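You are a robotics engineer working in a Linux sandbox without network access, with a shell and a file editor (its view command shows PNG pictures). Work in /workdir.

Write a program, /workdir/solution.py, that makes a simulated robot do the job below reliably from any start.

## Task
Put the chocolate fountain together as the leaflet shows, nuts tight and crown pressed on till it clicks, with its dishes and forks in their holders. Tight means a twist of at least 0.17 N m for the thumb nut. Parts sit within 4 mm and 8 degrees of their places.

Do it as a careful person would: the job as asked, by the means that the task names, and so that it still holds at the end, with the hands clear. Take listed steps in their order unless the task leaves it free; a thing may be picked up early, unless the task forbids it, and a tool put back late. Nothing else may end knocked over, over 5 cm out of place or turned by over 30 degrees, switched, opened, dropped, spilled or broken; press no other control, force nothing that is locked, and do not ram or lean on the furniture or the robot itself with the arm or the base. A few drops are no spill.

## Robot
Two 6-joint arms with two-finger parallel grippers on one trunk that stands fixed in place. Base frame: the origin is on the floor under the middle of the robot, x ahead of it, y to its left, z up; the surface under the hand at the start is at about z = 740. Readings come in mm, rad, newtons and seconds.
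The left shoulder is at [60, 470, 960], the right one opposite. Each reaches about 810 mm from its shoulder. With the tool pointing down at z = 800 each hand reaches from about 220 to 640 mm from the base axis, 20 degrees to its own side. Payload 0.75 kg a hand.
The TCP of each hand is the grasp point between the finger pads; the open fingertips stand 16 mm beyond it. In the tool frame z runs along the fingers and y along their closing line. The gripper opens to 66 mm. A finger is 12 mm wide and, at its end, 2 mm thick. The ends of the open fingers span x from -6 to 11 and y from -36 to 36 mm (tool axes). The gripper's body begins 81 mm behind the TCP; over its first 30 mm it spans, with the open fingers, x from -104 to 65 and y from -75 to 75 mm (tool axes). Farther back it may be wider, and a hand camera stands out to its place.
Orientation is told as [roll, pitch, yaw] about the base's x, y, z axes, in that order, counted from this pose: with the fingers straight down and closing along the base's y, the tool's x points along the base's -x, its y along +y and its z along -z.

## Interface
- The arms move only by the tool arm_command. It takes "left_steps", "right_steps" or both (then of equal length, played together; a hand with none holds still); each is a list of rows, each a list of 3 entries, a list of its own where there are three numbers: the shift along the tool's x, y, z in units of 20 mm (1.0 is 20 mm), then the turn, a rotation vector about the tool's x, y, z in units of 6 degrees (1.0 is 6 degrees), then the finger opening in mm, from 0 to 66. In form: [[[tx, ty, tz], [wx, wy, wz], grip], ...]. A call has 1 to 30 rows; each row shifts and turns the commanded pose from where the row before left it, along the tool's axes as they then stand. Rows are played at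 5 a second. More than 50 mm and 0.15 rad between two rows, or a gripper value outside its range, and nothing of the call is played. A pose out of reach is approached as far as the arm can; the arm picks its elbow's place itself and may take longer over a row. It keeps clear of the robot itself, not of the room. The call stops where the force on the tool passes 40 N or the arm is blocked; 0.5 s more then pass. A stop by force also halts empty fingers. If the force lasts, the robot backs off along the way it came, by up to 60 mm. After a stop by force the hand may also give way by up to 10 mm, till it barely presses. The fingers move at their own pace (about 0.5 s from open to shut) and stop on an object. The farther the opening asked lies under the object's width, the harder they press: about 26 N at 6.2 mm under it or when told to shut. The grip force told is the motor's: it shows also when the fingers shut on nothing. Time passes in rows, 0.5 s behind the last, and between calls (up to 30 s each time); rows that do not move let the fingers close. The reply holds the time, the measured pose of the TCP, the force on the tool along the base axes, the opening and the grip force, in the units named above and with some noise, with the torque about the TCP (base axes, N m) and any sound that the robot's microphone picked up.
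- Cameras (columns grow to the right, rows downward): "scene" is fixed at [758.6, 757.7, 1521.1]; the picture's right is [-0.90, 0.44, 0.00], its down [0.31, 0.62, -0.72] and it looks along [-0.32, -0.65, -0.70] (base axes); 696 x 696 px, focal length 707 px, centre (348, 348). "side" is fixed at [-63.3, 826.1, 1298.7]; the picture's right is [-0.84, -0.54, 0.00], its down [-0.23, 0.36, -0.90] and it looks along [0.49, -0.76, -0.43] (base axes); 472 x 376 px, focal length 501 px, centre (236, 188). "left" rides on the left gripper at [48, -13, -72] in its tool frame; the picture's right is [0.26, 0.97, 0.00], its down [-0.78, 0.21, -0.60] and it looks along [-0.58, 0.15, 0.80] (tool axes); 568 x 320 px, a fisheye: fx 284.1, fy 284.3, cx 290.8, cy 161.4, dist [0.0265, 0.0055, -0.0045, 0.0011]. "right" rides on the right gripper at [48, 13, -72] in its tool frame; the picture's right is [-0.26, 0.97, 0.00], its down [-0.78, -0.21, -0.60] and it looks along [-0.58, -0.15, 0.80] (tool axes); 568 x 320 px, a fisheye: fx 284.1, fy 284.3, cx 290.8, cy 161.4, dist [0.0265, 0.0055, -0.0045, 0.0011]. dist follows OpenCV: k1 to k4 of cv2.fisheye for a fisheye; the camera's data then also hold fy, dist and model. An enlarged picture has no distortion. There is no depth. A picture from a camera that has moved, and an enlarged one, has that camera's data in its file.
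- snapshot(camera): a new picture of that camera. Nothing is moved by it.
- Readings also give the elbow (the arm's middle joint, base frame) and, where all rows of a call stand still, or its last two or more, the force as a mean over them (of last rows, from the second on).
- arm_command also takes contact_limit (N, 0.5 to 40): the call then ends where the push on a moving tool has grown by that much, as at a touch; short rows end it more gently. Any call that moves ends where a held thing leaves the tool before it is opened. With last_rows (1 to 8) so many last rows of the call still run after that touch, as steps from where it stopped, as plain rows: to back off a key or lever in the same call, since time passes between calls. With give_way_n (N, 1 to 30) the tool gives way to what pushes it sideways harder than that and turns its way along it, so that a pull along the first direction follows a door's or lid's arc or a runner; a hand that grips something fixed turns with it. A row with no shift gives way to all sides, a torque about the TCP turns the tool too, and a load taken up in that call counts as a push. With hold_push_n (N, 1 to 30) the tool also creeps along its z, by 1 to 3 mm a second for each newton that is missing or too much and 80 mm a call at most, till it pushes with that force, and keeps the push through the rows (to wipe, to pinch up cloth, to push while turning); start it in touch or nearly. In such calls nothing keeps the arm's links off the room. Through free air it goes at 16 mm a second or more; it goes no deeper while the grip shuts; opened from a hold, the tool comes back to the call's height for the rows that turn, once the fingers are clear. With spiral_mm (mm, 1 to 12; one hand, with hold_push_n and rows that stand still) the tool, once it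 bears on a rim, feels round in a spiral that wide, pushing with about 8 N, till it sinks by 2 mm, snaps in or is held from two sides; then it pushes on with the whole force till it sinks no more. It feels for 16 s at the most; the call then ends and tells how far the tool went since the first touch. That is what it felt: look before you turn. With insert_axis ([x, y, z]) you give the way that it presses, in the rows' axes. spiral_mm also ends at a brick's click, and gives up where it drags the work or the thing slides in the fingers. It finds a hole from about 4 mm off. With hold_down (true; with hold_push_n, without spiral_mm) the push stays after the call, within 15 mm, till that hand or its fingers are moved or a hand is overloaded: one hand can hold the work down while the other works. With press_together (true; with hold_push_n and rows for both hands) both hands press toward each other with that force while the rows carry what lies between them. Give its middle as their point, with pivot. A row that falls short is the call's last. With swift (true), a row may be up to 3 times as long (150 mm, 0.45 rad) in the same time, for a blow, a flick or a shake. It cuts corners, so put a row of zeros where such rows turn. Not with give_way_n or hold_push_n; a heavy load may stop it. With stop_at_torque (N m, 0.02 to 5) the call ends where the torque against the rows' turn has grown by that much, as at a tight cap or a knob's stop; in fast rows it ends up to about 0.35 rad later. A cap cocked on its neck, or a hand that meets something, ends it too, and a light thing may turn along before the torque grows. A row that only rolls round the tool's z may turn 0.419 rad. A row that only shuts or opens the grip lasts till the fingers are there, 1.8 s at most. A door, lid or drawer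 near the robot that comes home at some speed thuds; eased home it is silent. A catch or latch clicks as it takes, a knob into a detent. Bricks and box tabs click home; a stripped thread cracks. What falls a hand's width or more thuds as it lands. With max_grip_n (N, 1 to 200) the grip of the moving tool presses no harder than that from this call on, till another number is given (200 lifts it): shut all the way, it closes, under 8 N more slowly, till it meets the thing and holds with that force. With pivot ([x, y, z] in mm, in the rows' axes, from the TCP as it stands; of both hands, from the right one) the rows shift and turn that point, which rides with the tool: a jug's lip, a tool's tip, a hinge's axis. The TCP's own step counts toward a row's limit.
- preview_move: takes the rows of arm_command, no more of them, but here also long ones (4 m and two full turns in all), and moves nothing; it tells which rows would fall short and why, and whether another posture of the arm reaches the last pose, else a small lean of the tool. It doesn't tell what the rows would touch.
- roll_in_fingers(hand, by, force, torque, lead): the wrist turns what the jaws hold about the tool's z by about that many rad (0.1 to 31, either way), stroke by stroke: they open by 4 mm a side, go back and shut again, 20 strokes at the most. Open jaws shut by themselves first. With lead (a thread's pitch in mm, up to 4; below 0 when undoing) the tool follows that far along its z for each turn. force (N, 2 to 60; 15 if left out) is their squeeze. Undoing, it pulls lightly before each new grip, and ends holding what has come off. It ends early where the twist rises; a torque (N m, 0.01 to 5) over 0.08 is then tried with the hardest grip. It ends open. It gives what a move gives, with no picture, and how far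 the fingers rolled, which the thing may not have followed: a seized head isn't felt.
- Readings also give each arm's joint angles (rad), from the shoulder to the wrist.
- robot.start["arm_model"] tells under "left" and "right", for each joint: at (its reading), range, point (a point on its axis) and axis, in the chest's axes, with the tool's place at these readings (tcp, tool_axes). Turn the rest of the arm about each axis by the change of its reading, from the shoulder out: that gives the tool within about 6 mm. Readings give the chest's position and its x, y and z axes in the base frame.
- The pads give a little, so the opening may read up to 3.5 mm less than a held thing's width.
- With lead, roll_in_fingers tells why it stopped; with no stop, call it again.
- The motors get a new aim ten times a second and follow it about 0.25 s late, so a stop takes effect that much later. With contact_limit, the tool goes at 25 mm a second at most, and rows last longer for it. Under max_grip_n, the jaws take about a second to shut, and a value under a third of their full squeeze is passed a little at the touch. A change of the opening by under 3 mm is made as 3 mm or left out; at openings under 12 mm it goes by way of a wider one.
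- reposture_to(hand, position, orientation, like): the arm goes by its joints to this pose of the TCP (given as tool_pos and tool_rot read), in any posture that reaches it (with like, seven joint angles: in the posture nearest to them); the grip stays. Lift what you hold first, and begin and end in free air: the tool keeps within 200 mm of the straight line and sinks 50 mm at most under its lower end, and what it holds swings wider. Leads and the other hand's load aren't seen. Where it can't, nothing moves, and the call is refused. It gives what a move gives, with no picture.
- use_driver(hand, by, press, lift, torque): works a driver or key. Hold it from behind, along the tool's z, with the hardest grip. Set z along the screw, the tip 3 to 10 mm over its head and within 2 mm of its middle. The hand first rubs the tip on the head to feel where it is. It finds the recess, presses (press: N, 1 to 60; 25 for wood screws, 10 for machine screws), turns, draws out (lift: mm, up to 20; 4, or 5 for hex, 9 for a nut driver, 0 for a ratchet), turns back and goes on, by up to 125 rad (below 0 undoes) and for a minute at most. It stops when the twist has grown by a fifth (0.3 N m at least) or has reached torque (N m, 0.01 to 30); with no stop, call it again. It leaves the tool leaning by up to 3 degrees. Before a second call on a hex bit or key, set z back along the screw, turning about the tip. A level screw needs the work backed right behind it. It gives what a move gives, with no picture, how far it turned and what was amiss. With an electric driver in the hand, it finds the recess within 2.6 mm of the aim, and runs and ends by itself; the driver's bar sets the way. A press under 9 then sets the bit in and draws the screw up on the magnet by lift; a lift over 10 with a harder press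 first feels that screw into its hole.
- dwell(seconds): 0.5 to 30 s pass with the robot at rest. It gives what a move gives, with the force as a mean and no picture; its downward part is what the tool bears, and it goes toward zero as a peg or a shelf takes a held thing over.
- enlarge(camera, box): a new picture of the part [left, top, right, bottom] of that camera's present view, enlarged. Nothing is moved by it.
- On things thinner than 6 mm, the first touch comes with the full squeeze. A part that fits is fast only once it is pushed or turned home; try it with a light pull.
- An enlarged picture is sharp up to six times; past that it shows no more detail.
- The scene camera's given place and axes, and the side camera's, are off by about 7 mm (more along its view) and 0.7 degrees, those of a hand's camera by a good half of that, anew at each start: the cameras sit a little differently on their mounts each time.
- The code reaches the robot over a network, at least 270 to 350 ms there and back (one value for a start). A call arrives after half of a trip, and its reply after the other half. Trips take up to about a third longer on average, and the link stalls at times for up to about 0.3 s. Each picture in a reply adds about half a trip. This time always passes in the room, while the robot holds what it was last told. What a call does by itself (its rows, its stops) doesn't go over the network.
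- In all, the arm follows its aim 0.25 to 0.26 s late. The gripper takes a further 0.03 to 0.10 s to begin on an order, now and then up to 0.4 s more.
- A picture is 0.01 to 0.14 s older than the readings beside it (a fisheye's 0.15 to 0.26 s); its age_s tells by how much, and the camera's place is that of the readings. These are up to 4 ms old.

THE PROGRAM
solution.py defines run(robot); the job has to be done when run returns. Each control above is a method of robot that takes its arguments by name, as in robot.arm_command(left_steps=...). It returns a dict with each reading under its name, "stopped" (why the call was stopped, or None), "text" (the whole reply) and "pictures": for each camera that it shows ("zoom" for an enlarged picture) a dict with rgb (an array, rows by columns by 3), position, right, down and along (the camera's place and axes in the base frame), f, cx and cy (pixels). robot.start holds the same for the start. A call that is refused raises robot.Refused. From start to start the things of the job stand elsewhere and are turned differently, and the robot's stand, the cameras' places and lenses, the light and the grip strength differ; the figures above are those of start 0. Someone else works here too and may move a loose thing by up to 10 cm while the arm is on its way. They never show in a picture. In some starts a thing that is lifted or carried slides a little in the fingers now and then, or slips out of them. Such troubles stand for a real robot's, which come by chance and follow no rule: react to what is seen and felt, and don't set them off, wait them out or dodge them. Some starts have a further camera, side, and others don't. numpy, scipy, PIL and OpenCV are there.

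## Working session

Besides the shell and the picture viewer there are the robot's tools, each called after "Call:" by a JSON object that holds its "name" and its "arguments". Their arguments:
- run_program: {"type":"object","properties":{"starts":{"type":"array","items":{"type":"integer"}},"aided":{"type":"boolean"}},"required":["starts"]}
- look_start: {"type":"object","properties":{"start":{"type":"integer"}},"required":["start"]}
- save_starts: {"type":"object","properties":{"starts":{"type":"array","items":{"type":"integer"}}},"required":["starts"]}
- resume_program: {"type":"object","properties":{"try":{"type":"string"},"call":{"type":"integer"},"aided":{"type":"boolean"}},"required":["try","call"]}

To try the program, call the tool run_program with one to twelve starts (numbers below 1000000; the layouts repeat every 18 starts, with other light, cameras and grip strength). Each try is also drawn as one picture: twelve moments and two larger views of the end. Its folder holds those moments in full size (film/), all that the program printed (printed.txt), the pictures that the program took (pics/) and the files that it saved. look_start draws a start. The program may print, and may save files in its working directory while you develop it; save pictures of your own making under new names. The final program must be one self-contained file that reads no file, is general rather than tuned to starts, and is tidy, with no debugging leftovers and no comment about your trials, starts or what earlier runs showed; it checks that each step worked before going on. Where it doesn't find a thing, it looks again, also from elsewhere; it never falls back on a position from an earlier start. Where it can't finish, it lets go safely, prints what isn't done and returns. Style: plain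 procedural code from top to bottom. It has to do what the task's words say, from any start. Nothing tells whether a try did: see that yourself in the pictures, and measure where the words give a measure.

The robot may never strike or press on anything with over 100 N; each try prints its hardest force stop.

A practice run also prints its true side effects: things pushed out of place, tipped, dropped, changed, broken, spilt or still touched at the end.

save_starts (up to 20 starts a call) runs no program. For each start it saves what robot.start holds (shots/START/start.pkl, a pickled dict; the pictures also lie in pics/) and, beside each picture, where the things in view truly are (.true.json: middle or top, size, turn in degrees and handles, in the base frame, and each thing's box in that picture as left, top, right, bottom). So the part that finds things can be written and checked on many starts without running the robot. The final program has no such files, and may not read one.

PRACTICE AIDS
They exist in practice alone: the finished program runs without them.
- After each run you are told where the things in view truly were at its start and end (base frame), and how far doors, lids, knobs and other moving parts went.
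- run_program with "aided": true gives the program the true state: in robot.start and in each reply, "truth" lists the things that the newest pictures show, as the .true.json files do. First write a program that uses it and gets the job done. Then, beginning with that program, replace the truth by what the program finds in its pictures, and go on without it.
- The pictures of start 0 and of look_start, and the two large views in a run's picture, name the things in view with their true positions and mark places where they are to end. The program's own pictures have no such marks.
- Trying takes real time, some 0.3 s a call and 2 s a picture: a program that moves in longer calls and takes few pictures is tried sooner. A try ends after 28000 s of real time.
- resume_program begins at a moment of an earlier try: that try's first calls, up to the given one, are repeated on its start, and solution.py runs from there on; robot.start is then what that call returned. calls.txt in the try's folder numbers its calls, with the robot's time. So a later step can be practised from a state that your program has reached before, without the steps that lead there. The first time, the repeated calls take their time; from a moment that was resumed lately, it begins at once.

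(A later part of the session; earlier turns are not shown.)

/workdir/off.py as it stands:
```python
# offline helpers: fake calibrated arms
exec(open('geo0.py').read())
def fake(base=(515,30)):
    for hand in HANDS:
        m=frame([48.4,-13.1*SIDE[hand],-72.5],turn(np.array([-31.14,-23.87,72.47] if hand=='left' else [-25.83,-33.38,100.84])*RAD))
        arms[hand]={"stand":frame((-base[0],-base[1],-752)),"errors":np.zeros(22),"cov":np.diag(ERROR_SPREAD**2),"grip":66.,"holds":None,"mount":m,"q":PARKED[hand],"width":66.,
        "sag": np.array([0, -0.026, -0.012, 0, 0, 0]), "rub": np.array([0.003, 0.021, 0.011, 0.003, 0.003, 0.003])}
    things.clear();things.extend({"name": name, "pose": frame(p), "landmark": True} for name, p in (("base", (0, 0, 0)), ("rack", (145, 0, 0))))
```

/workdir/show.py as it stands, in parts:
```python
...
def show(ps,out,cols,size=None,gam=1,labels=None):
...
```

```bash
cd /workdir && cat src/60_seeing.py dev/lib.py dev/d3.py build.py t3.py
```

```text
# ---------------------------------------------------------------- looking

cameras = {}
BODY_SHAPES = {hand: make_shape((-15, 0, -125), 130, hulls=[hull(p) for p in body_pieces(hand)]) for hand in HANDS}
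LINK_SHAPE = make_shape((0, 0, 150), 200, cones=lathe([(0, -40), (42, -40), (42, 330), (0, 330)]))


def arm_screens(hand, own):
    """The parts of an arm that may be in the way of a camera; for its own camera only the fingers."""
    tool, wide = tool_pose(hand), np.array([1.04, 1.01, 1.0])
    pieces = [hull(np.vstack([p * wide + d for d in np.vstack([np.eye(3), -np.eye(3)]) * (0.5 if own else 2)]))
              for p in finger_pieces(arms[hand]["width"])]
    screens = [(make_shape((0, 0, -35), 100, hulls=pieces), tool)]
    if not own:
        points = carry(stand_of(hand), links(hand, arms[hand]["q"])[0][1:4])
        screens += [(LINK_SHAPE, frame(a, turn(swing(EZ, b - a)))) for a, b in zip(points, points[1:])]
        screens.append((BODY_SHAPES[hand], tool))
    return screens


def thing_screens(*skip):
    return [(SHAPES[t["name"]], t["pose"]) for t in things if not any(t is s for s in skip)]


def lens_of(name):
    """A camera's whole view as it stands now, without a new picture."""
    pose = tool_pose(name) @ mount_of(name) if name in HANDS else cameras[name]["pose"]
    return dict(cameras[name], pose=pose, name=name, screens=[s for hand in HANDS for s in arm_screens(hand, hand == name)])


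def look(name, points=None):
    """A new picture of a camera, enlarged to hold some points; None if they are out of its view."""
    lens = lens_of(name)
    if points is None:
        picture = link["robot"].snapshot(camera=name)["pictures"][name]
    else:
        size = np.array(lens["rgb"].shape[1::-1])
        ahead = unit(points - lens["pose"][:3, 3]) @ lens["pose"][:3, 2] > 0.55
        uv = project(lens, points[ahead])
        if not in_picture(lens, uv).any():
            return None
        low, high = np.clip(uv.min(0) - 6, 0, size), np.clip(uv.max(0) + 6, 0, size)
        box = np.round(np.append(low, high)).astype(int).tolist()
        picture = link["robot"].enlarge(camera=name, box=box)["pictures"]["zoom"]
    return dict(make_view(picture), pose=lens["pose"], name=name, screens=lens["screens"])


def around(p, r):
    return np.asarray(p, float) + r * np.vstack([np.eye(3), -np.eye(3), unit(np.array(np.meshgrid(*[(-1, 1)] * 3)).reshape(3, -1).T)])


def extent(thing, margin, pose=None):
    P = carry(thing["pose"] if pose is None else pose, thing_points(thing))
    return np.vstack([P + d for d in around((0, 0, 0), margin)[:6]])


def fixed_parts():
    return [(SHAPES[t["name"]], t["pose"]) for t in things if t.get("landmark")]


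def loose_screens():
    return [(SHAPES[t["name"]], t["pose"]) for t in things if not t.get("landmark")]


def find_camera(view, doubt):
    """Correct a view's pose from the fountain's fixed parts in it; doubt (mm) is how far off they may appear."""
    eye, axes, parts = view["pose"][:3, 3], view["pose"][:3, :3], fixed_parts()
    far = norm(eye - SHAPES["base"]["middle"])
    starts = [np.eye(4)]
    if doubt > 4:
        step = max(doubt / 12, 2) / far
        moves = move_grid(*[(as_turn(axes[:, k]), doubt / far, step) for k in (0, 1)], (as_turn(axes[:, 2]), doubt / 400, 1.5 * RAD))
        scores = vote(view, *parts[0], moves, eye, step * far, loose_screens())
        starts = [nudged(np.eye(4), move, eye) for move in best_moves(moves, scores, 3, 8, far)]
    reaches = [r for r in (8, 6, 4, 3, 2, 1.2, 0.8) if r <= max(doubt, 2)]
    fits = [fit(parts, start, [view], [doubt] * 3 + [doubt / 300] * 3, reaches=reaches, screens=loose_screens(), prior=np.eye(4)) for start in starts]
    best = max(fits, key=lambda f: f["found"])
    if best["found"] < 0.4 or best["count"] < 40:
        return None
    view["pose"] = inverse(best["pose"]) @ view["pose"]
    view["screens"] = [(shape, inverse(best["pose"]) @ pose) for shape, pose in view["screens"]]
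    return best


def calibrate_mount(hand):
    """Find where a hand's camera sits from the outlines of the open fingers."""
    arm, shape = arms[hand], fingers_shape(arms[hand]["width"])
    view = dict(look(hand, carry(tool_pose(hand), around((3, 0, 0), 50))), pose=arm["mount"], screens=[])
    fine, tried = move_grid(*[(as_shift(e), 3, 1.5) for e in np.eye(3)]), []
    for coarse in move_grid(*[(as_shift(e), 12, 6) for e in np.eye(3)]):
        scores = vote(view, shape, frame(coarse[:3]), fine, TIP, 1.5)
        tried.append((scores.max(), coarse[:3] + fine[scores.argmax(), :3]))
    fits = [fit([(shape, np.eye(4))], frame(shift), [view], [5] * 3 + [0.6 * RAD] * 3, about=arm["mount"][:3, 3],
                reaches=(2, 1.5, 1, 0.6, 0.4, 0.3), prior=np.eye(4)) for _, shift in sorted(tried, key=lambda t: -t[0])[:4]]
    best = max(fits, key=lambda f: f["found"])
    if best["found"] > 0.75:
        arm["mount"] = inverse(best["pose"]) @ arm["mount"]
    return best["found"] > 0.75


def red_spot(view):
    """The middle of the motor housing, taken as the largest red patch."""
    rgb = cv2.GaussianBlur(view["rgb"], (0, 0), 1.5).astype(float)
    red = (rgb[..., 0] > 1.7 * rgb[..., 1:].max(2)) & (rgb[..., 0] > 45)
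    count, _, stats, middles = cv2.connectedComponentsWithStats(red.astype(np.uint8))
    if count < 2:
        return None
    k = 1 + stats[1:, 4].argmax()
    p = at_height(view, middles[k], 52)
    return p if stats[k, 4] > 8000 * px_per_mm(view, p) ** 2 else None


def move_origin(M):
    """Make the pose M the origin of the frame that everything is told in."""
    for arm in arms.values():
        arm["stand"] = inverse(M) @ arm["stand"]
    for camera in cameras.values():
        camera["pose"] = inverse(M) @ camera["pose"]


def find_base(name):
    """Put the origin under the fountain's base, as one camera shows it."""
    p = red_spot(look(name))
    view = None if p is None else look(name, around(p, 230))
    if view is None:
        return False
    moves, tried = move_grid((as_shift(EX), 32, 4), (as_shift(EY), 32, 4), (as_turn(EZ), 3 * RAD, 1.5 * RAD)), []
    for yaw in np.arange(-42, 43, 7) * RAD:
        pose = upright(p * [1, 1, 0], yaw)
        scores = vote(view, SHAPES["base"], pose, moves, p, 4)
        tried.append((scores.max(), nudged(pose, moves[scores.argmax()], p)))
    move_origin(max(tried, key=lambda t: t[0])[1])
    return True


def calibrate_fixed(name):
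    view = look(name, np.vstack([extent(t, 25) for t in things if t.get("landmark")]))
    if view is not None and find_camera(view, 35):
        cameras[name].update(pose=view["pose"], known=True)


def calibrate_hand(hand, doubt):
    """Learn the arm's errors from a look at the fountain's fixed parts; gives the view if that worked."""
    view = look(hand, np.vstack([extent(t, 0) for t in things if t.get("landmark")]))
    best = None if view is None else find_camera(view, doubt)
    if best:
        learn_errors(hand, arms[hand]["q"], view["pose"], SHAPES["base"]["middle"], 0.5 * best["cov"])
    return view if best else None


def gaze(hand, at, heading, tilt, far, roll=0.0):
    """The joint angles that put a point into the free upper part of the hand camera's picture."""
    R = tool_axes(heading, tilt) @ turn(EZ * roll)
    mount = arms[hand]["mount"]
    return angles_for(hand, frame(at - R @ (mount[:3, 3] + far * unit(mount[:3, 2] - 0.33 * mount[:3, 1])), R))


def get_bearings(robot):
    """Find the fountain's base, and from it the true poses of the cameras and the hands."""
    link["robot"] = robot
    to_mat = frame((0, 0, -740 - MAT_THICKNESS))
    for hand in HANDS:
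        arms[hand] = {"stand": to_mat, "errors": np.zeros(len(ERROR_SPREAD)), "cov": np.diag(ERROR_SPREAD ** 2), "grip": 66.0, "holds": None,
                      "sag": np.array([0, -0.026, -0.012, 0, 0, 0]), "rub": np.array([0.003, 0.021, 0.011, 0.003, 0.003, 0.003])}
    read(robot.start)
    for name, picture in robot.start["pictures"].items():
        cameras[name] = make_view(picture)
        cameras[name]["pose"] = to_mat @ cameras[name]["pose"]
        if name in HANDS:
            arms[name]["mount"] = inverse(tool_pose(name)) @ cameras[name]["pose"]
    for hand in HANDS:
        reposture(hand, PARKED[hand])
    things.extend({"name": name, "pose": frame(p), "landmark": True} for name, p in (("base", (0, 0, 0)), ("rack", (145, 0, 0))))
    fixed = [name for name in cameras if name not in HANDS]
    if not any(find_base(name) for name in fixed):
        raise Trouble("the fountain's base is not to be seen")
    for name in fixed:
        calibrate_fixed(name)
    for hand in HANDS:
        side, doubt, mounted = SIDE[hand], 40, False
        for heading, tilt, far, roll in ((-25, 20, 400, 0), (-75, 10, 360, 0), (-40, 35, 380, 70), (-50, 0, 380, -60)):
            travel(hand, gaze(hand, np.array([0, 30.0 * side, 30]), side * heading * RAD, tilt * RAD, far, side * roll * RAD), 66)
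            mounted = mounted or calibrate_mount(hand)
            if mounted and calibrate_hand(hand, doubt):
                doubt = 15
        if doubt > 15:
            raise Trouble("the %s hand's camera does not find the base" % hand)
        travel(hand, PARKED[hand])
import pickle, time, os, sys, base64
np.set_printoptions(suppress=True, linewidth=200, precision=2)
DEV = {'n': 0, 'calls': 0, 'views': [], 'verbose': True}
def now(): return link['reply']['time_s']
def say(*a): print('[%.0f]' % now(), *a)
def ptxt(M): return '%s lean %s yaw %.2f' % (M[:3, 3], M[:2, 2] / RAD, yaw_of(M) / RAD)
def draw(im, uvs, col=(0, 255, 0)):
    for p in uvs:
        if abs(p[0]) < 5000 and abs(p[1]) < 5000: cv2.circle(im, (int(round(p[0] * 16)), int(round(p[1] * 16))), 12, col, -1, cv2.LINE_AA, 4)
    return im
def snap(view, parts, tag, screens=()):
    im = (255 * (view['rgb'] / 255) ** 0.75).astype(np.uint8)
    for k, (s, M) in enumerate(parts): draw(im, seen_edges(view, s, M, list(screens) + [p for i, p in enumerate(parts) if i != k])[1])
    DEV['n'] += 1; os.makedirs('ov', exist_ok=True)
    cv2.imwrite('ov/%03d_%s_%s.jpg' % (DEV['n'], view.get('name'), tag.replace(' ', '_')), im[..., ::-1])
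_look = look
def look(name, points=None):
    v = _look(name, points)
    if v is not None:
        v['id'] = len(DEV['views'])
        DEV['views'].append({'id': v['id'], 't': now(), 'name': name, 'png': cv2.imencode('.png', v['rgb'])[1], 'view': {k: x for k, x in v.items() if k not in ('rgb', 'soft')},
                             'things': [(t['name'], t['pose'].copy()) for t in things]})
    return v
_find_camera = find_camera
def find_camera(view, doubt):
    b = _find_camera(view, doubt)
    if b: say('cam', view['name'], 'v%d' % view['id'], 'found %.2f n %d' % (b['found'], b['count']), 'shift', carry(b['pose'], [0, 0, 70]) - [0, 0, 70], turn_of(b['pose'][:3, :3]) / RAD)
    else: say('cam', view['name'], 'v%d' % view['id'], 'FAILED')
    snap(view, fixed_parts(), 'cam', loose_screens())
    return b
class Counting:
    def __init__(s, robot): s.r = robot; s.start = robot.start; s.Refused = robot.Refused
    def __getattr__(s, k):
        f = getattr(s.r, k)
        def g(**kw):
            r = f(**kw); DEV['calls'] += 1
            if 'ound' in r['text'] and ('sound' in r['text'] or 'Sound' in r['text']): print('   SOUND', [l for l in r['text'].split('\n') if 'ound' in l])
            return r
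        return g
def checkpoint(tag):
    pickle.dump((arms, things, cameras, DEV['calls'], link['reply']['time_s']), open('cp_%s.pkl' % tag, 'wb')); say('CHECKPOINT', tag, 'call', DEV['calls'])
def restore(robot, path):
    a, t, c, n, _ = pickle.load(open(path, 'rb'))
    arms.update(a); things.extend(t); cameras.update(c); link['robot'] = robot; DEV['calls'] = n
    link['reply'] = {'time_s': _}
NAMES = {'fountain bowl': 'bowl', 'fountain tower': 'tower', 'fountain auger': 'auger', 'large fountain tier': 'large tier', 'medium fountain tier': 'medium tier',
         'small fountain tier': 'small tier', 'sprinkle dish': 'dish', 'dipping fork': 'fork', 'thumb nut': 'nut', 'fountain crown': 'crown'}
def things_from_truth(start):
    import json, glob
    T = {}
    for f in glob.glob('/workdir/shots/%d/pics/*.true.json' % (start % 18)):
        for x in json.load(open(f))['things']: T[x['name'], tuple(x['centre'])] = x
    B = np.array([x['centre'] for x in T.values() if x['name'] == 'fountain base'][0], float); B[2] = 752
    for x in T.values():
        if x['name'] in NAMES:
            n = NAMES[x['name']]; p = np.array(x['centre']) - B; p[2] = 0
            things.append({'name': n, 'pose': upright(p, (x['yaw'] + 90) * RAD)})
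def named(n): return [t for t in things if t['name'] == n]
def run(robot):
    try: main(Counting(robot))
    finally: pickle.dump(DEV['views'], open('views.pkl', 'wb'))
def main(robot):
    get_bearings(robot)
    for h in HANDS:
        e=arms[h]['errors'];print(h,e[:3],e[3:6]*1000,'off',e[6:12]*1000,'sag',e[12:16]*1000,'mount',e[16:19],e[19:]*1000,arms[h]['sag']*1000,arms[h]['rub']*1000)
    things_from_truth(0)
    checkpoint('cal')
import glob,sys,base64,os
s=''.join(open(f).read() for f in sorted(glob.glob('src/*.py')))
if len(sys.argv)>1:
    s+='\n\n'+open('dev/lib.py').read()
    for a in sys.argv[1:]:
        if a.endswith('.pkl'): s+='\nSTATE=%r\n'%base64.b64encode(open(a,'rb').read())
        else: s+='\n\n'+open(f'dev/{a}.py').read()
open('solution.py','w').write(s)
compile(s,'solution.py','exec')
exec(open('off.py').read())
print(len(FINGER_POINTS),len(BODY_POINTS['left']))
for b in ((515,30),(515,-20),(465,-20)):
  fake(b)
  for hand in HANDS:
    side=SIDE[hand];q0=PARKED[hand];print(true_pose(hand,q0)[:3,3])
    for heading, tilt, far, roll in ((-25, 20, 400, 0), (-75, 10, 360, 0), (-40, 35, 380, 70), (-50, 0, 380, -60)):
        q=gaze(hand, np.array([0, 30.0 * side, 30]), side * heading * RAD, tilt * RAD, far, side * roll * RAD);t0=time.time()
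        p=route(hand,q0,q,hand_points(hand,66),obstacles(hand),False);q0=q
        print(hand,q,'%.2f'%within_range(q),true_pose(hand,q)[:3,3],carry(true_pose(hand,q),hand_points(hand,66))[:,2].min().round(),len(p),'%.2fs'%(time.time()-t0))
```

```bash
cd /workdir && cat off.py geo0.py show.py && python3 t3.py
```

```text
# offline helpers: fake calibrated arms
exec(open('geo0.py').read())
def fake(base=(515,30)):
    for hand in HANDS:
        m=frame([48.4,-13.1*SIDE[hand],-72.5],turn(np.array([-31.14,-23.87,72.47] if hand=='left' else [-25.83,-33.38,100.84])*RAD))
        arms[hand]={"stand":frame((-base[0],-base[1],-752)),"errors":np.zeros(22),"cov":np.diag(ERROR_SPREAD**2),"grip":66.,"holds":None,"mount":m,"q":PARKED[hand],"width":66.,
        "sag": np.array([0, -0.026, -0.012, 0, 0, 0]), "rub": np.array([0.003, 0.021, 0.011, 0.003, 0.003, 0.003])}
    things.clear();things.extend({"name": name, "pose": frame(p), "landmark": True} for name, p in (("base", (0, 0, 0)), ("rack", (145, 0, 0))))
import pickle,json,glob,time,sys
for f in sorted(glob.glob('src/*.py')): exec(compile(open(f).read(),f,'exec'))
from show import show
np.set_printoptions(suppress=True,linewidth=200,precision=2)
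shp=make_shape
def truth(s):
    allt={}
    for f in glob.glob(f'shots/{s}/pics/*.true.json'):
        for x in json.load(open(f))['things']: allt[(x['name'],tuple(x['centre']))]=x
    return list(allt.values())
def draw(v,uvs,im=None,col=(0,255,0)):
    im=v['rgb'].copy() if im is None else im
    for p in uvs:
        if abs(p[0])<5000 and abs(p[1])<5000: cv2.circle(im,(int(round(p[0]*16)),int(round(p[1]*16))),12,col,-1,cv2.LINE_AA,4)
    return im
def rpose(r,h):
    a=r[h+'_tool_rot'];return frame(r[h+'_tool_pos'],turn(EZ*a[2])@turn(EY*a[1])@turn(EX*a[0])@DOWN)
import pickle,sys,numpy as np
from PIL import Image,ImageDraw
def show(ps,out,cols,size=None,gam=1,labels=None):
    ims=[Image.fromarray((255*(p/255.)**gam).astype(np.uint8)) for p in ps]
    if size: ims=[i.resize((size,int(size*i.height/i.width)),Image.LANCZOS) for i in ims]
    w=max(i.width for i in ims);h=max(i.height for i in ims)
    W=Image.new('RGB',(w*cols,h*((len(ims)+cols-1)//cols)))
    for k,i in enumerate(ims):
        W.paste(i,((k%cols)*w,(k//cols)*h))
        if labels: ImageDraw.Draw(W).text(((k%cols)*w+3,(k//cols)*h+3),str(labels[k]),fill=(255,255,0))
    W.save(out)
if __name__=='__main__':
    P=pickle.load(open(sys.argv[1],'rb'));idx=eval(sys.argv[2])
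    show([P[i]['rgb'] for i in idx],sys.argv[6] if len(sys.argv)>6 else 'pics/m1.png',int(sys.argv[3]),int(sys.argv[4]) or None,float(sys.argv[5]),['%d %s'%(i,P[i]['tag']) for i in idx])
754 512
[-196.7   505.95  361.43]
left [-0.96  0.13  1.5   0.18  1.22 -0.56] 0.64 [-165.54   85.66  293.83] 276.0 25 0.10s
left [-0.6   0.48  0.98 -0.11  1.55  0.7 ] 0.43 [-43.28 128.73 284.67] 268.0 11 0.08s
left [-0.58 -0.13  2.06 -0.12  0.6   1.41] 0.32 [-115.14  200.56  243.41] 210.0 17 0.09s
left [-0.84  0.89  0.2   0.    2.05 -1.02] -0.35 [-97.7   40.   290.64] 275.0 28 0.11s
[-196.7  -565.95  361.43]
right [ 1.04  0.3   1.26 -0.2   1.3   0.63] 0.56 [-166.19  -86.89  293.06] 276.0 26 0.09s
right [ 0.7   0.68  0.63  0.1   1.69 -0.59] 0.08 [ -42.84 -129.99  284.16] 267.0 10 0.06s
right [ 0.73 -0.01  1.93 -0.03  0.61 -1.18] 0.33 [-113.87 -201.37  243.33] 210.0 20 0.07s
right [0.91 0.92 0.2  0.   2.03 1.08] -0.35 [-119.    -71.47  274.46] 259.0 26 0.08s
[-196.7   555.95  361.43]
left [-1.03  0.28  1.29  0.2   1.29 -0.62] 0.57 [-165.54   85.66  293.83] 276.0 26 0.08s
left [-0.68  0.64  0.7  -0.1   1.66  0.61] 0.15 [-43.28 128.73 284.67] 268.0 10 0.06s
left [-0.71 -0.03  1.95  0.01  0.61  1.21] 0.33 [-115.14  200.56  243.41] 210.0 19 0.07s
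left [-0.89  0.92  0.2   0.    2.03 -1.07] -0.35 [-115.07   66.13  276.92] 261.0 27 0.08s
[-196.7  -515.95  361.43]
right [ 0.97  0.15  1.47 -0.19  1.22  0.58] 0.63 [-166.19  -86.89  293.06] 276.0 25 0.08s
right [ 0.62  0.5   0.94  0.11  1.56 -0.68] 0.39 [ -42.84 -129.99  284.16] 267.0 11 0.06s
right [ 0.6  -0.11  2.04  0.09  0.6  -1.38] 0.32 [-113.87 -201.37  243.33] 210.0 17 0.06s
right [0.85 0.9  0.2  0.   2.05 1.03] -0.35 [-101.76  -44.66  288.1 ] 272.0 28 0.08s
[-146.7   555.95  361.43]
left [-1.13  0.19  1.41  0.23  1.27 -0.73] 0.47 [-165.54   85.66  293.83] 276.0 28 0.06s
left [-0.75  0.44  1.03 -0.09  1.52  0.56] 0.48 [-43.28 128.73 284.67] 268.0 11 0.04s
left [-0.82 -0.15  2.08  0.12  0.6   1.02] 0.32 [-115.14  200.56  243.41] 210.0 16 0.04s
left [-0.96  0.9   0.2   0.    2.05 -1.13] -0.35 [-96.59  49.26 287.6 ] 272.0 29 0.05s
[-146.7  -515.95  361.43]
right [ 1.08  0.07  1.58 -0.22  1.22  0.7 ] 0.52 [-166.19  -86.89  293.06] 276.0 27 0.05s
right [ 0.68  0.33  1.21  0.1   1.46 -0.63] 0.59 [ -42.84 -129.99  284.16] 267.0 11 0.03s
right [ 0.71 -0.24  2.17 -0.01  0.6  -1.2 ] 0.32 [-113.87 -201.37  243.33] 210.0 15 0.04s
right [0.92 0.87 0.2  0.   2.07 1.1 ] -0.35 [-83.58 -27.09 300.22] 285.0 30 0.05s
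```

View /workdir/start0/pics/000_scene.png

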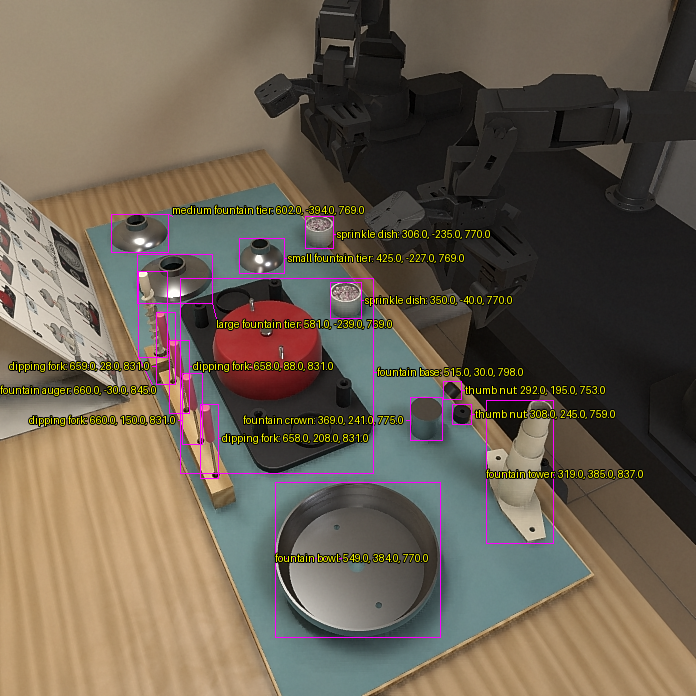

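```bash
cd /workdir && sed -i 's/(-50, 0, 380, -60))/(-60, 32, 370, -50))/' t3.py src/60_seeing.py && python3 t3.py | grep -v '^\[' && python3 build.py d3
```

```text
754 512
left [-0.96  0.13  1.5   0.18  1.22 -0.56] 0.64 [-165.54   85.66  293.83] 276.0 25 0.06s
left [-0.6   0.48  0.98 -0.11  1.55  0.7 ] 0.43 [-43.28 128.73 284.67] 268.0 11 0.04s
left [-0.58 -0.13  2.06 -0.12  0.6   1.41] 0.32 [-115.14  200.56  243.41] 210.0 17 0.04s
left [-0.65 -0.05  1.92 -0.3   0.77 -0.31] 0.49 [-137.5   148.53  251.65] 221.0 14 0.04s
right [ 1.04  0.3   1.26 -0.2   1.3   0.63] 0.56 [-166.19  -86.89  293.06] 276.0 26 0.05s
right [ 0.7   0.68  0.63  0.1   1.69 -0.59] 0.08 [ -42.84 -129.99  284.16] 267.0 10 0.04s
right [ 0.73 -0.01  1.93 -0.03  0.61 -1.18] 0.33 [-113.87 -201.37  243.33] 210.0 20 0.05s
right [0.78 0.07 1.78 0.21 0.76 0.49] 0.48 [-138.37 -149.18  250.65] 220.0 14 0.05s
left [-1.03  0.28  1.29  0.2   1.29 -0.62] 0.57 [-165.54   85.66  293.83] 276.0 26 0.06s
left [-0.68  0.64  0.7  -0.1   1.66  0.61] 0.15 [-43.28 128.73 284.67] 268.0 10 0.04s
left [-0.71 -0.03  1.95  0.01  0.61  1.21] 0.33 [-115.14  200.56  243.41] 210.0 19 0.04s
left [-0.76  0.05  1.8  -0.22  0.76 -0.46] 0.48 [-137.5   148.53  251.65] 221.0 14 0.04s
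right [ 0.97  0.15  1.47 -0.19  1.22  0.58] 0.63 [-166.19  -86.89  293.06] 276.0 25 0.05s
right [ 0.62  0.5   0.94  0.11  1.56 -0.68] 0.39 [ -42.84 -129.99  284.16] 267.0 11 0.04s
right [ 0.6  -0.11  2.04  0.09  0.6  -1.38] 0.32 [-113.87 -201.37  243.33] 210.0 17 0.07s
right [ 0.67 -0.03  1.91  0.29  0.76  0.34] 0.48 [-138.37 -149.18  250.65] 220.0 14 0.07s
left [-1.13  0.19  1.41  0.23  1.27 -0.73] 0.47 [-165.54   85.66  293.83] 276.0 28 0.09s
left [-0.75  0.44  1.03 -0.09  1.52  0.56] 0.48 [-43.28 128.73 284.67] 268.0 11 0.06s
left [-0.82 -0.15  2.08  0.12  0.6   1.02] 0.32 [-115.14  200.56  243.41] 210.0 16 0.06s
left [-0.86 -0.05  1.93 -0.15  0.72 -0.6 ] 0.44 [-137.5   148.53  251.65] 221.0 14 0.06s
right [ 1.08  0.07  1.58 -0.22  1.22  0.7 ] 0.52 [-166.19  -86.89  293.06] 276.0 27 0.08s
right [ 0.68  0.33  1.21  0.1   1.46 -0.63] 0.59 [ -42.84 -129.99  284.16] 267.0 11 0.07s
right [ 0.71 -0.24  2.17 -0.01  0.6  -1.2 ] 0.32 [-113.87 -201.37  243.33] 210.0 15 0.09s
right [ 0.77 -0.15  2.04  0.22  0.72  0.48] 0.44 [-138.37 -149.18  250.65] 220.0 14 0.09s
```

Call:
{"name": "run_program", "arguments": {"starts": [0]}}

```text
start 0: the program ran to its end; ended at 73 s after 27 calls; force stops 0; side effects: none; picture: runs/010_start0/film.png
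truly, at the start (base frame, mm): fountain bowl middle [549.0, 384.0, 770.0], turned 89.0 degrees; fountain tower middle [319.0, 385.0, 837.0], turned -104.0 degrees; fountain auger middle [660.0, -30.0, 845.0], turned -90.0 degrees; large fountain tier middle [581.0, -239.0, 769.0], turned -93.0 degrees; medium fountain tier middle [602.0, -394.0, 769.0], turned -155.0 degrees; small fountain tier middle [425.0, -227.0, 769.0], turned 113.0 degrees; sprinkle dish middle [350.0, -40.0, 770.0], turned -90.0 degrees; sprinkle dish middle [306.0, -235.0, 770.0], turned 94.0 degrees; dipping fork middle [658.0, 208.0, 831.0], turned -90.0 degrees; dipping fork middle [660.0, 150.0, 831.0], turned -90.0 degrees; dipping fork middle [658.0, 88.0, 831.0], turned -90.0 degrees; dipping fork middle [659.0, 28.0, 831.0], turned -90.0 degrees; thumb nut middle [292.0, 195.0, 753.0], turned 79.0 degrees; thumb nut middle [308.0, 245.0, 759.0], turned -57.0 degrees; fountain crown middle [369.0, 241.0, 775.0], turned -37.0 degrees; fountain base middle [515.0, 30.0, 798.0], turned -90.0 degrees
truly, at the end (base frame, mm): fountain bowl middle [549.0, 384.0, 770.0], turned 89.0 degrees; fountain tower middle [319.0, 385.0, 837.0], turned -104.0 degrees; fountain auger middle [660.0, -30.0, 845.0], turned -90.0 degrees; large fountain tier middle [581.0, -239.0, 769.0], turned -93.0 degrees; medium fountain tier middle [602.0, -394.0, 769.0], turned -155.0 degrees; small fountain tier middle [425.0, -227.0, 769.0], turned 113.0 degrees; sprinkle dish middle [350.0, -40.0, 770.0], turned -90.0 degrees; sprinkle dish middle [306.0, -235.0, 770.0], turned 94.0 degrees; dipping fork middle [658.0, 208.0, 831.0], turned -90.0 degrees; dipping fork middle [660.0, 150.0, 831.0], turned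 -90.0 degrees; dipping fork middle [658.0, 88.0, 831.0], turned -90.0 degrees; dipping fork middle [659.0, 28.0, 831.0], turned -90.0 degrees; thumb nut middle [292.0, 195.0, 753.0], turned 79.0 degrees; thumb nut middle [308.0, 245.0, 759.0], turned -57.0 degrees; fountain crown middle [369.0, 241.0, 775.0], turned -37.0 degrees
[4] cam scene v2 found 0.77 n 903 shift [-0.12 -1.99 -2.  ] [-0.39 -0.89  0.79]
[4] cam side v3 found 0.79 n 579 shift [-13.95  -1.49   0.85] [ 0.05 -0.05  0.11]
[14] cam left v5 found 0.71 n 698 shift [-16.93  11.18  -7.16] [1.31 1.09 0.73]
[20] cam left v6 found 0.71 n 691 shift [0.95 2.04 0.24] [ 0.66 -0.03  0.27]
[27] cam left v7 found 0.76 n 647 shift [0.55 1.42 2.  ] [-0.18 -0.13  0.17]
[32] cam left v8 found 0.70 n 732 shift [-0.65 -0.09 -0.33] [-0.02  0.15 -0.06]
[47] cam right v10 found 0.73 n 683 shift [-23.88   5.53  -2.98] [-0.77  0.87  2.82]
[53] cam right v11 found 0.73 n 707 shift [-0.13 -3.48 -1.42] [-0.14 -0.36 -0.13]
[60] cam right v12 found 0.75 n 689 shift [-0.7  -0.56  0.73] [-0.07 -0.03  0.07]
[66] cam right v13 found 0.72 n 724 shift [-0.2   0.2   0.16] [-0.03  0.16  0.06]
left [ 9.96 -1.86 -1.43] [-3.48  1.81 -2.58] off [  0.66  -0.36  -3.52  -0.14 -19.56   8.53] sag [-0.02 -0.46  0.12 -0.33] mount [0.06 0.15 0.04] [-0.08 -6.94  0.24] [  1.07 -26.29  -6.18  -1.03  -1.18   2.05] [ 3.   24.82  9.49  3.    3.    3.  ]
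right [13.8   1.38 -1.09] [ 0.49 -1.61  4.92] off [ -0.89  -0.55   0.89 -15.45  -3.85  53.54] sag [-0.17  0.12 -0.7  -0.05] mount [ 0.1  -0.18 -0.01] [ 1.15 -5.14  3.04] [ -0.14 -32.88  -4.94  -0.89  -0.66   0.7 ] [ 3.   17.24  3.    3.    3.    3.  ]
[73] CHECKPOINT cal call 27
```

```bash
cd /workdir && cat > ovs.py <<'EOF'
import sys,glob,cv2,os
from show import show
run=sorted(glob.glob('runs/%s*'%sys.argv[1]))[0] if sys.argv[1]!='-' else sorted(glob.glob('runs/*'))[-1]
fs=sorted(glob.glob(run+'/ov/*.jpg'))
if len(sys.argv)<3: print(*[os.path.basename(f) for f in fs]);sys.exit()
idx=list(eval(sys.argv[2]));fs=[f for i in idx for f in fs if int(os.path.basename(f)[:3])==i]
show([cv2.imread(f)[...,::-1] for f in fs],'pics/m1.png',int(sys.argv[3]),int(sys.argv[4]) if len(sys.argv)>4 else None,1,[os.path.basename(f)[:-4] for f in fs])
EOF
python3 ovs.py 010 "[1,3,4,5,8,10]" 3 480; cat runs/010_start0/calls.txt | cut -c1-200 | head -30
```

```text
1 1.8 s reposture_to
2 4.1 s reposture_to
3 4.5 s snapshot
4 5.2 s enlarge
5 6.1 s enlarge
6 7.1 s enlarge
7 14.4 s arm_command
8 14.7 s enlarge
9 15.6 s enlarge
10 20.5 s arm_command
11 20.9 s enlarge
12 26.9 s arm_command
13 27.2 s enlarge
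14 32.4 s arm_command
15 32.8 s enlarge
16 38.8 s arm_command
17 45.8 s arm_command
18 46.8 s arm_command
19 47.2 s enlarge
20 48.1 s enlarge
21 53.1 s arm_command
22 53.5 s enlarge
23 60.4 s arm_command
24 60.8 s enlarge
25 66.0 s arm_command
26 66.3 s enlarge
27 73.2 s arm_command
```

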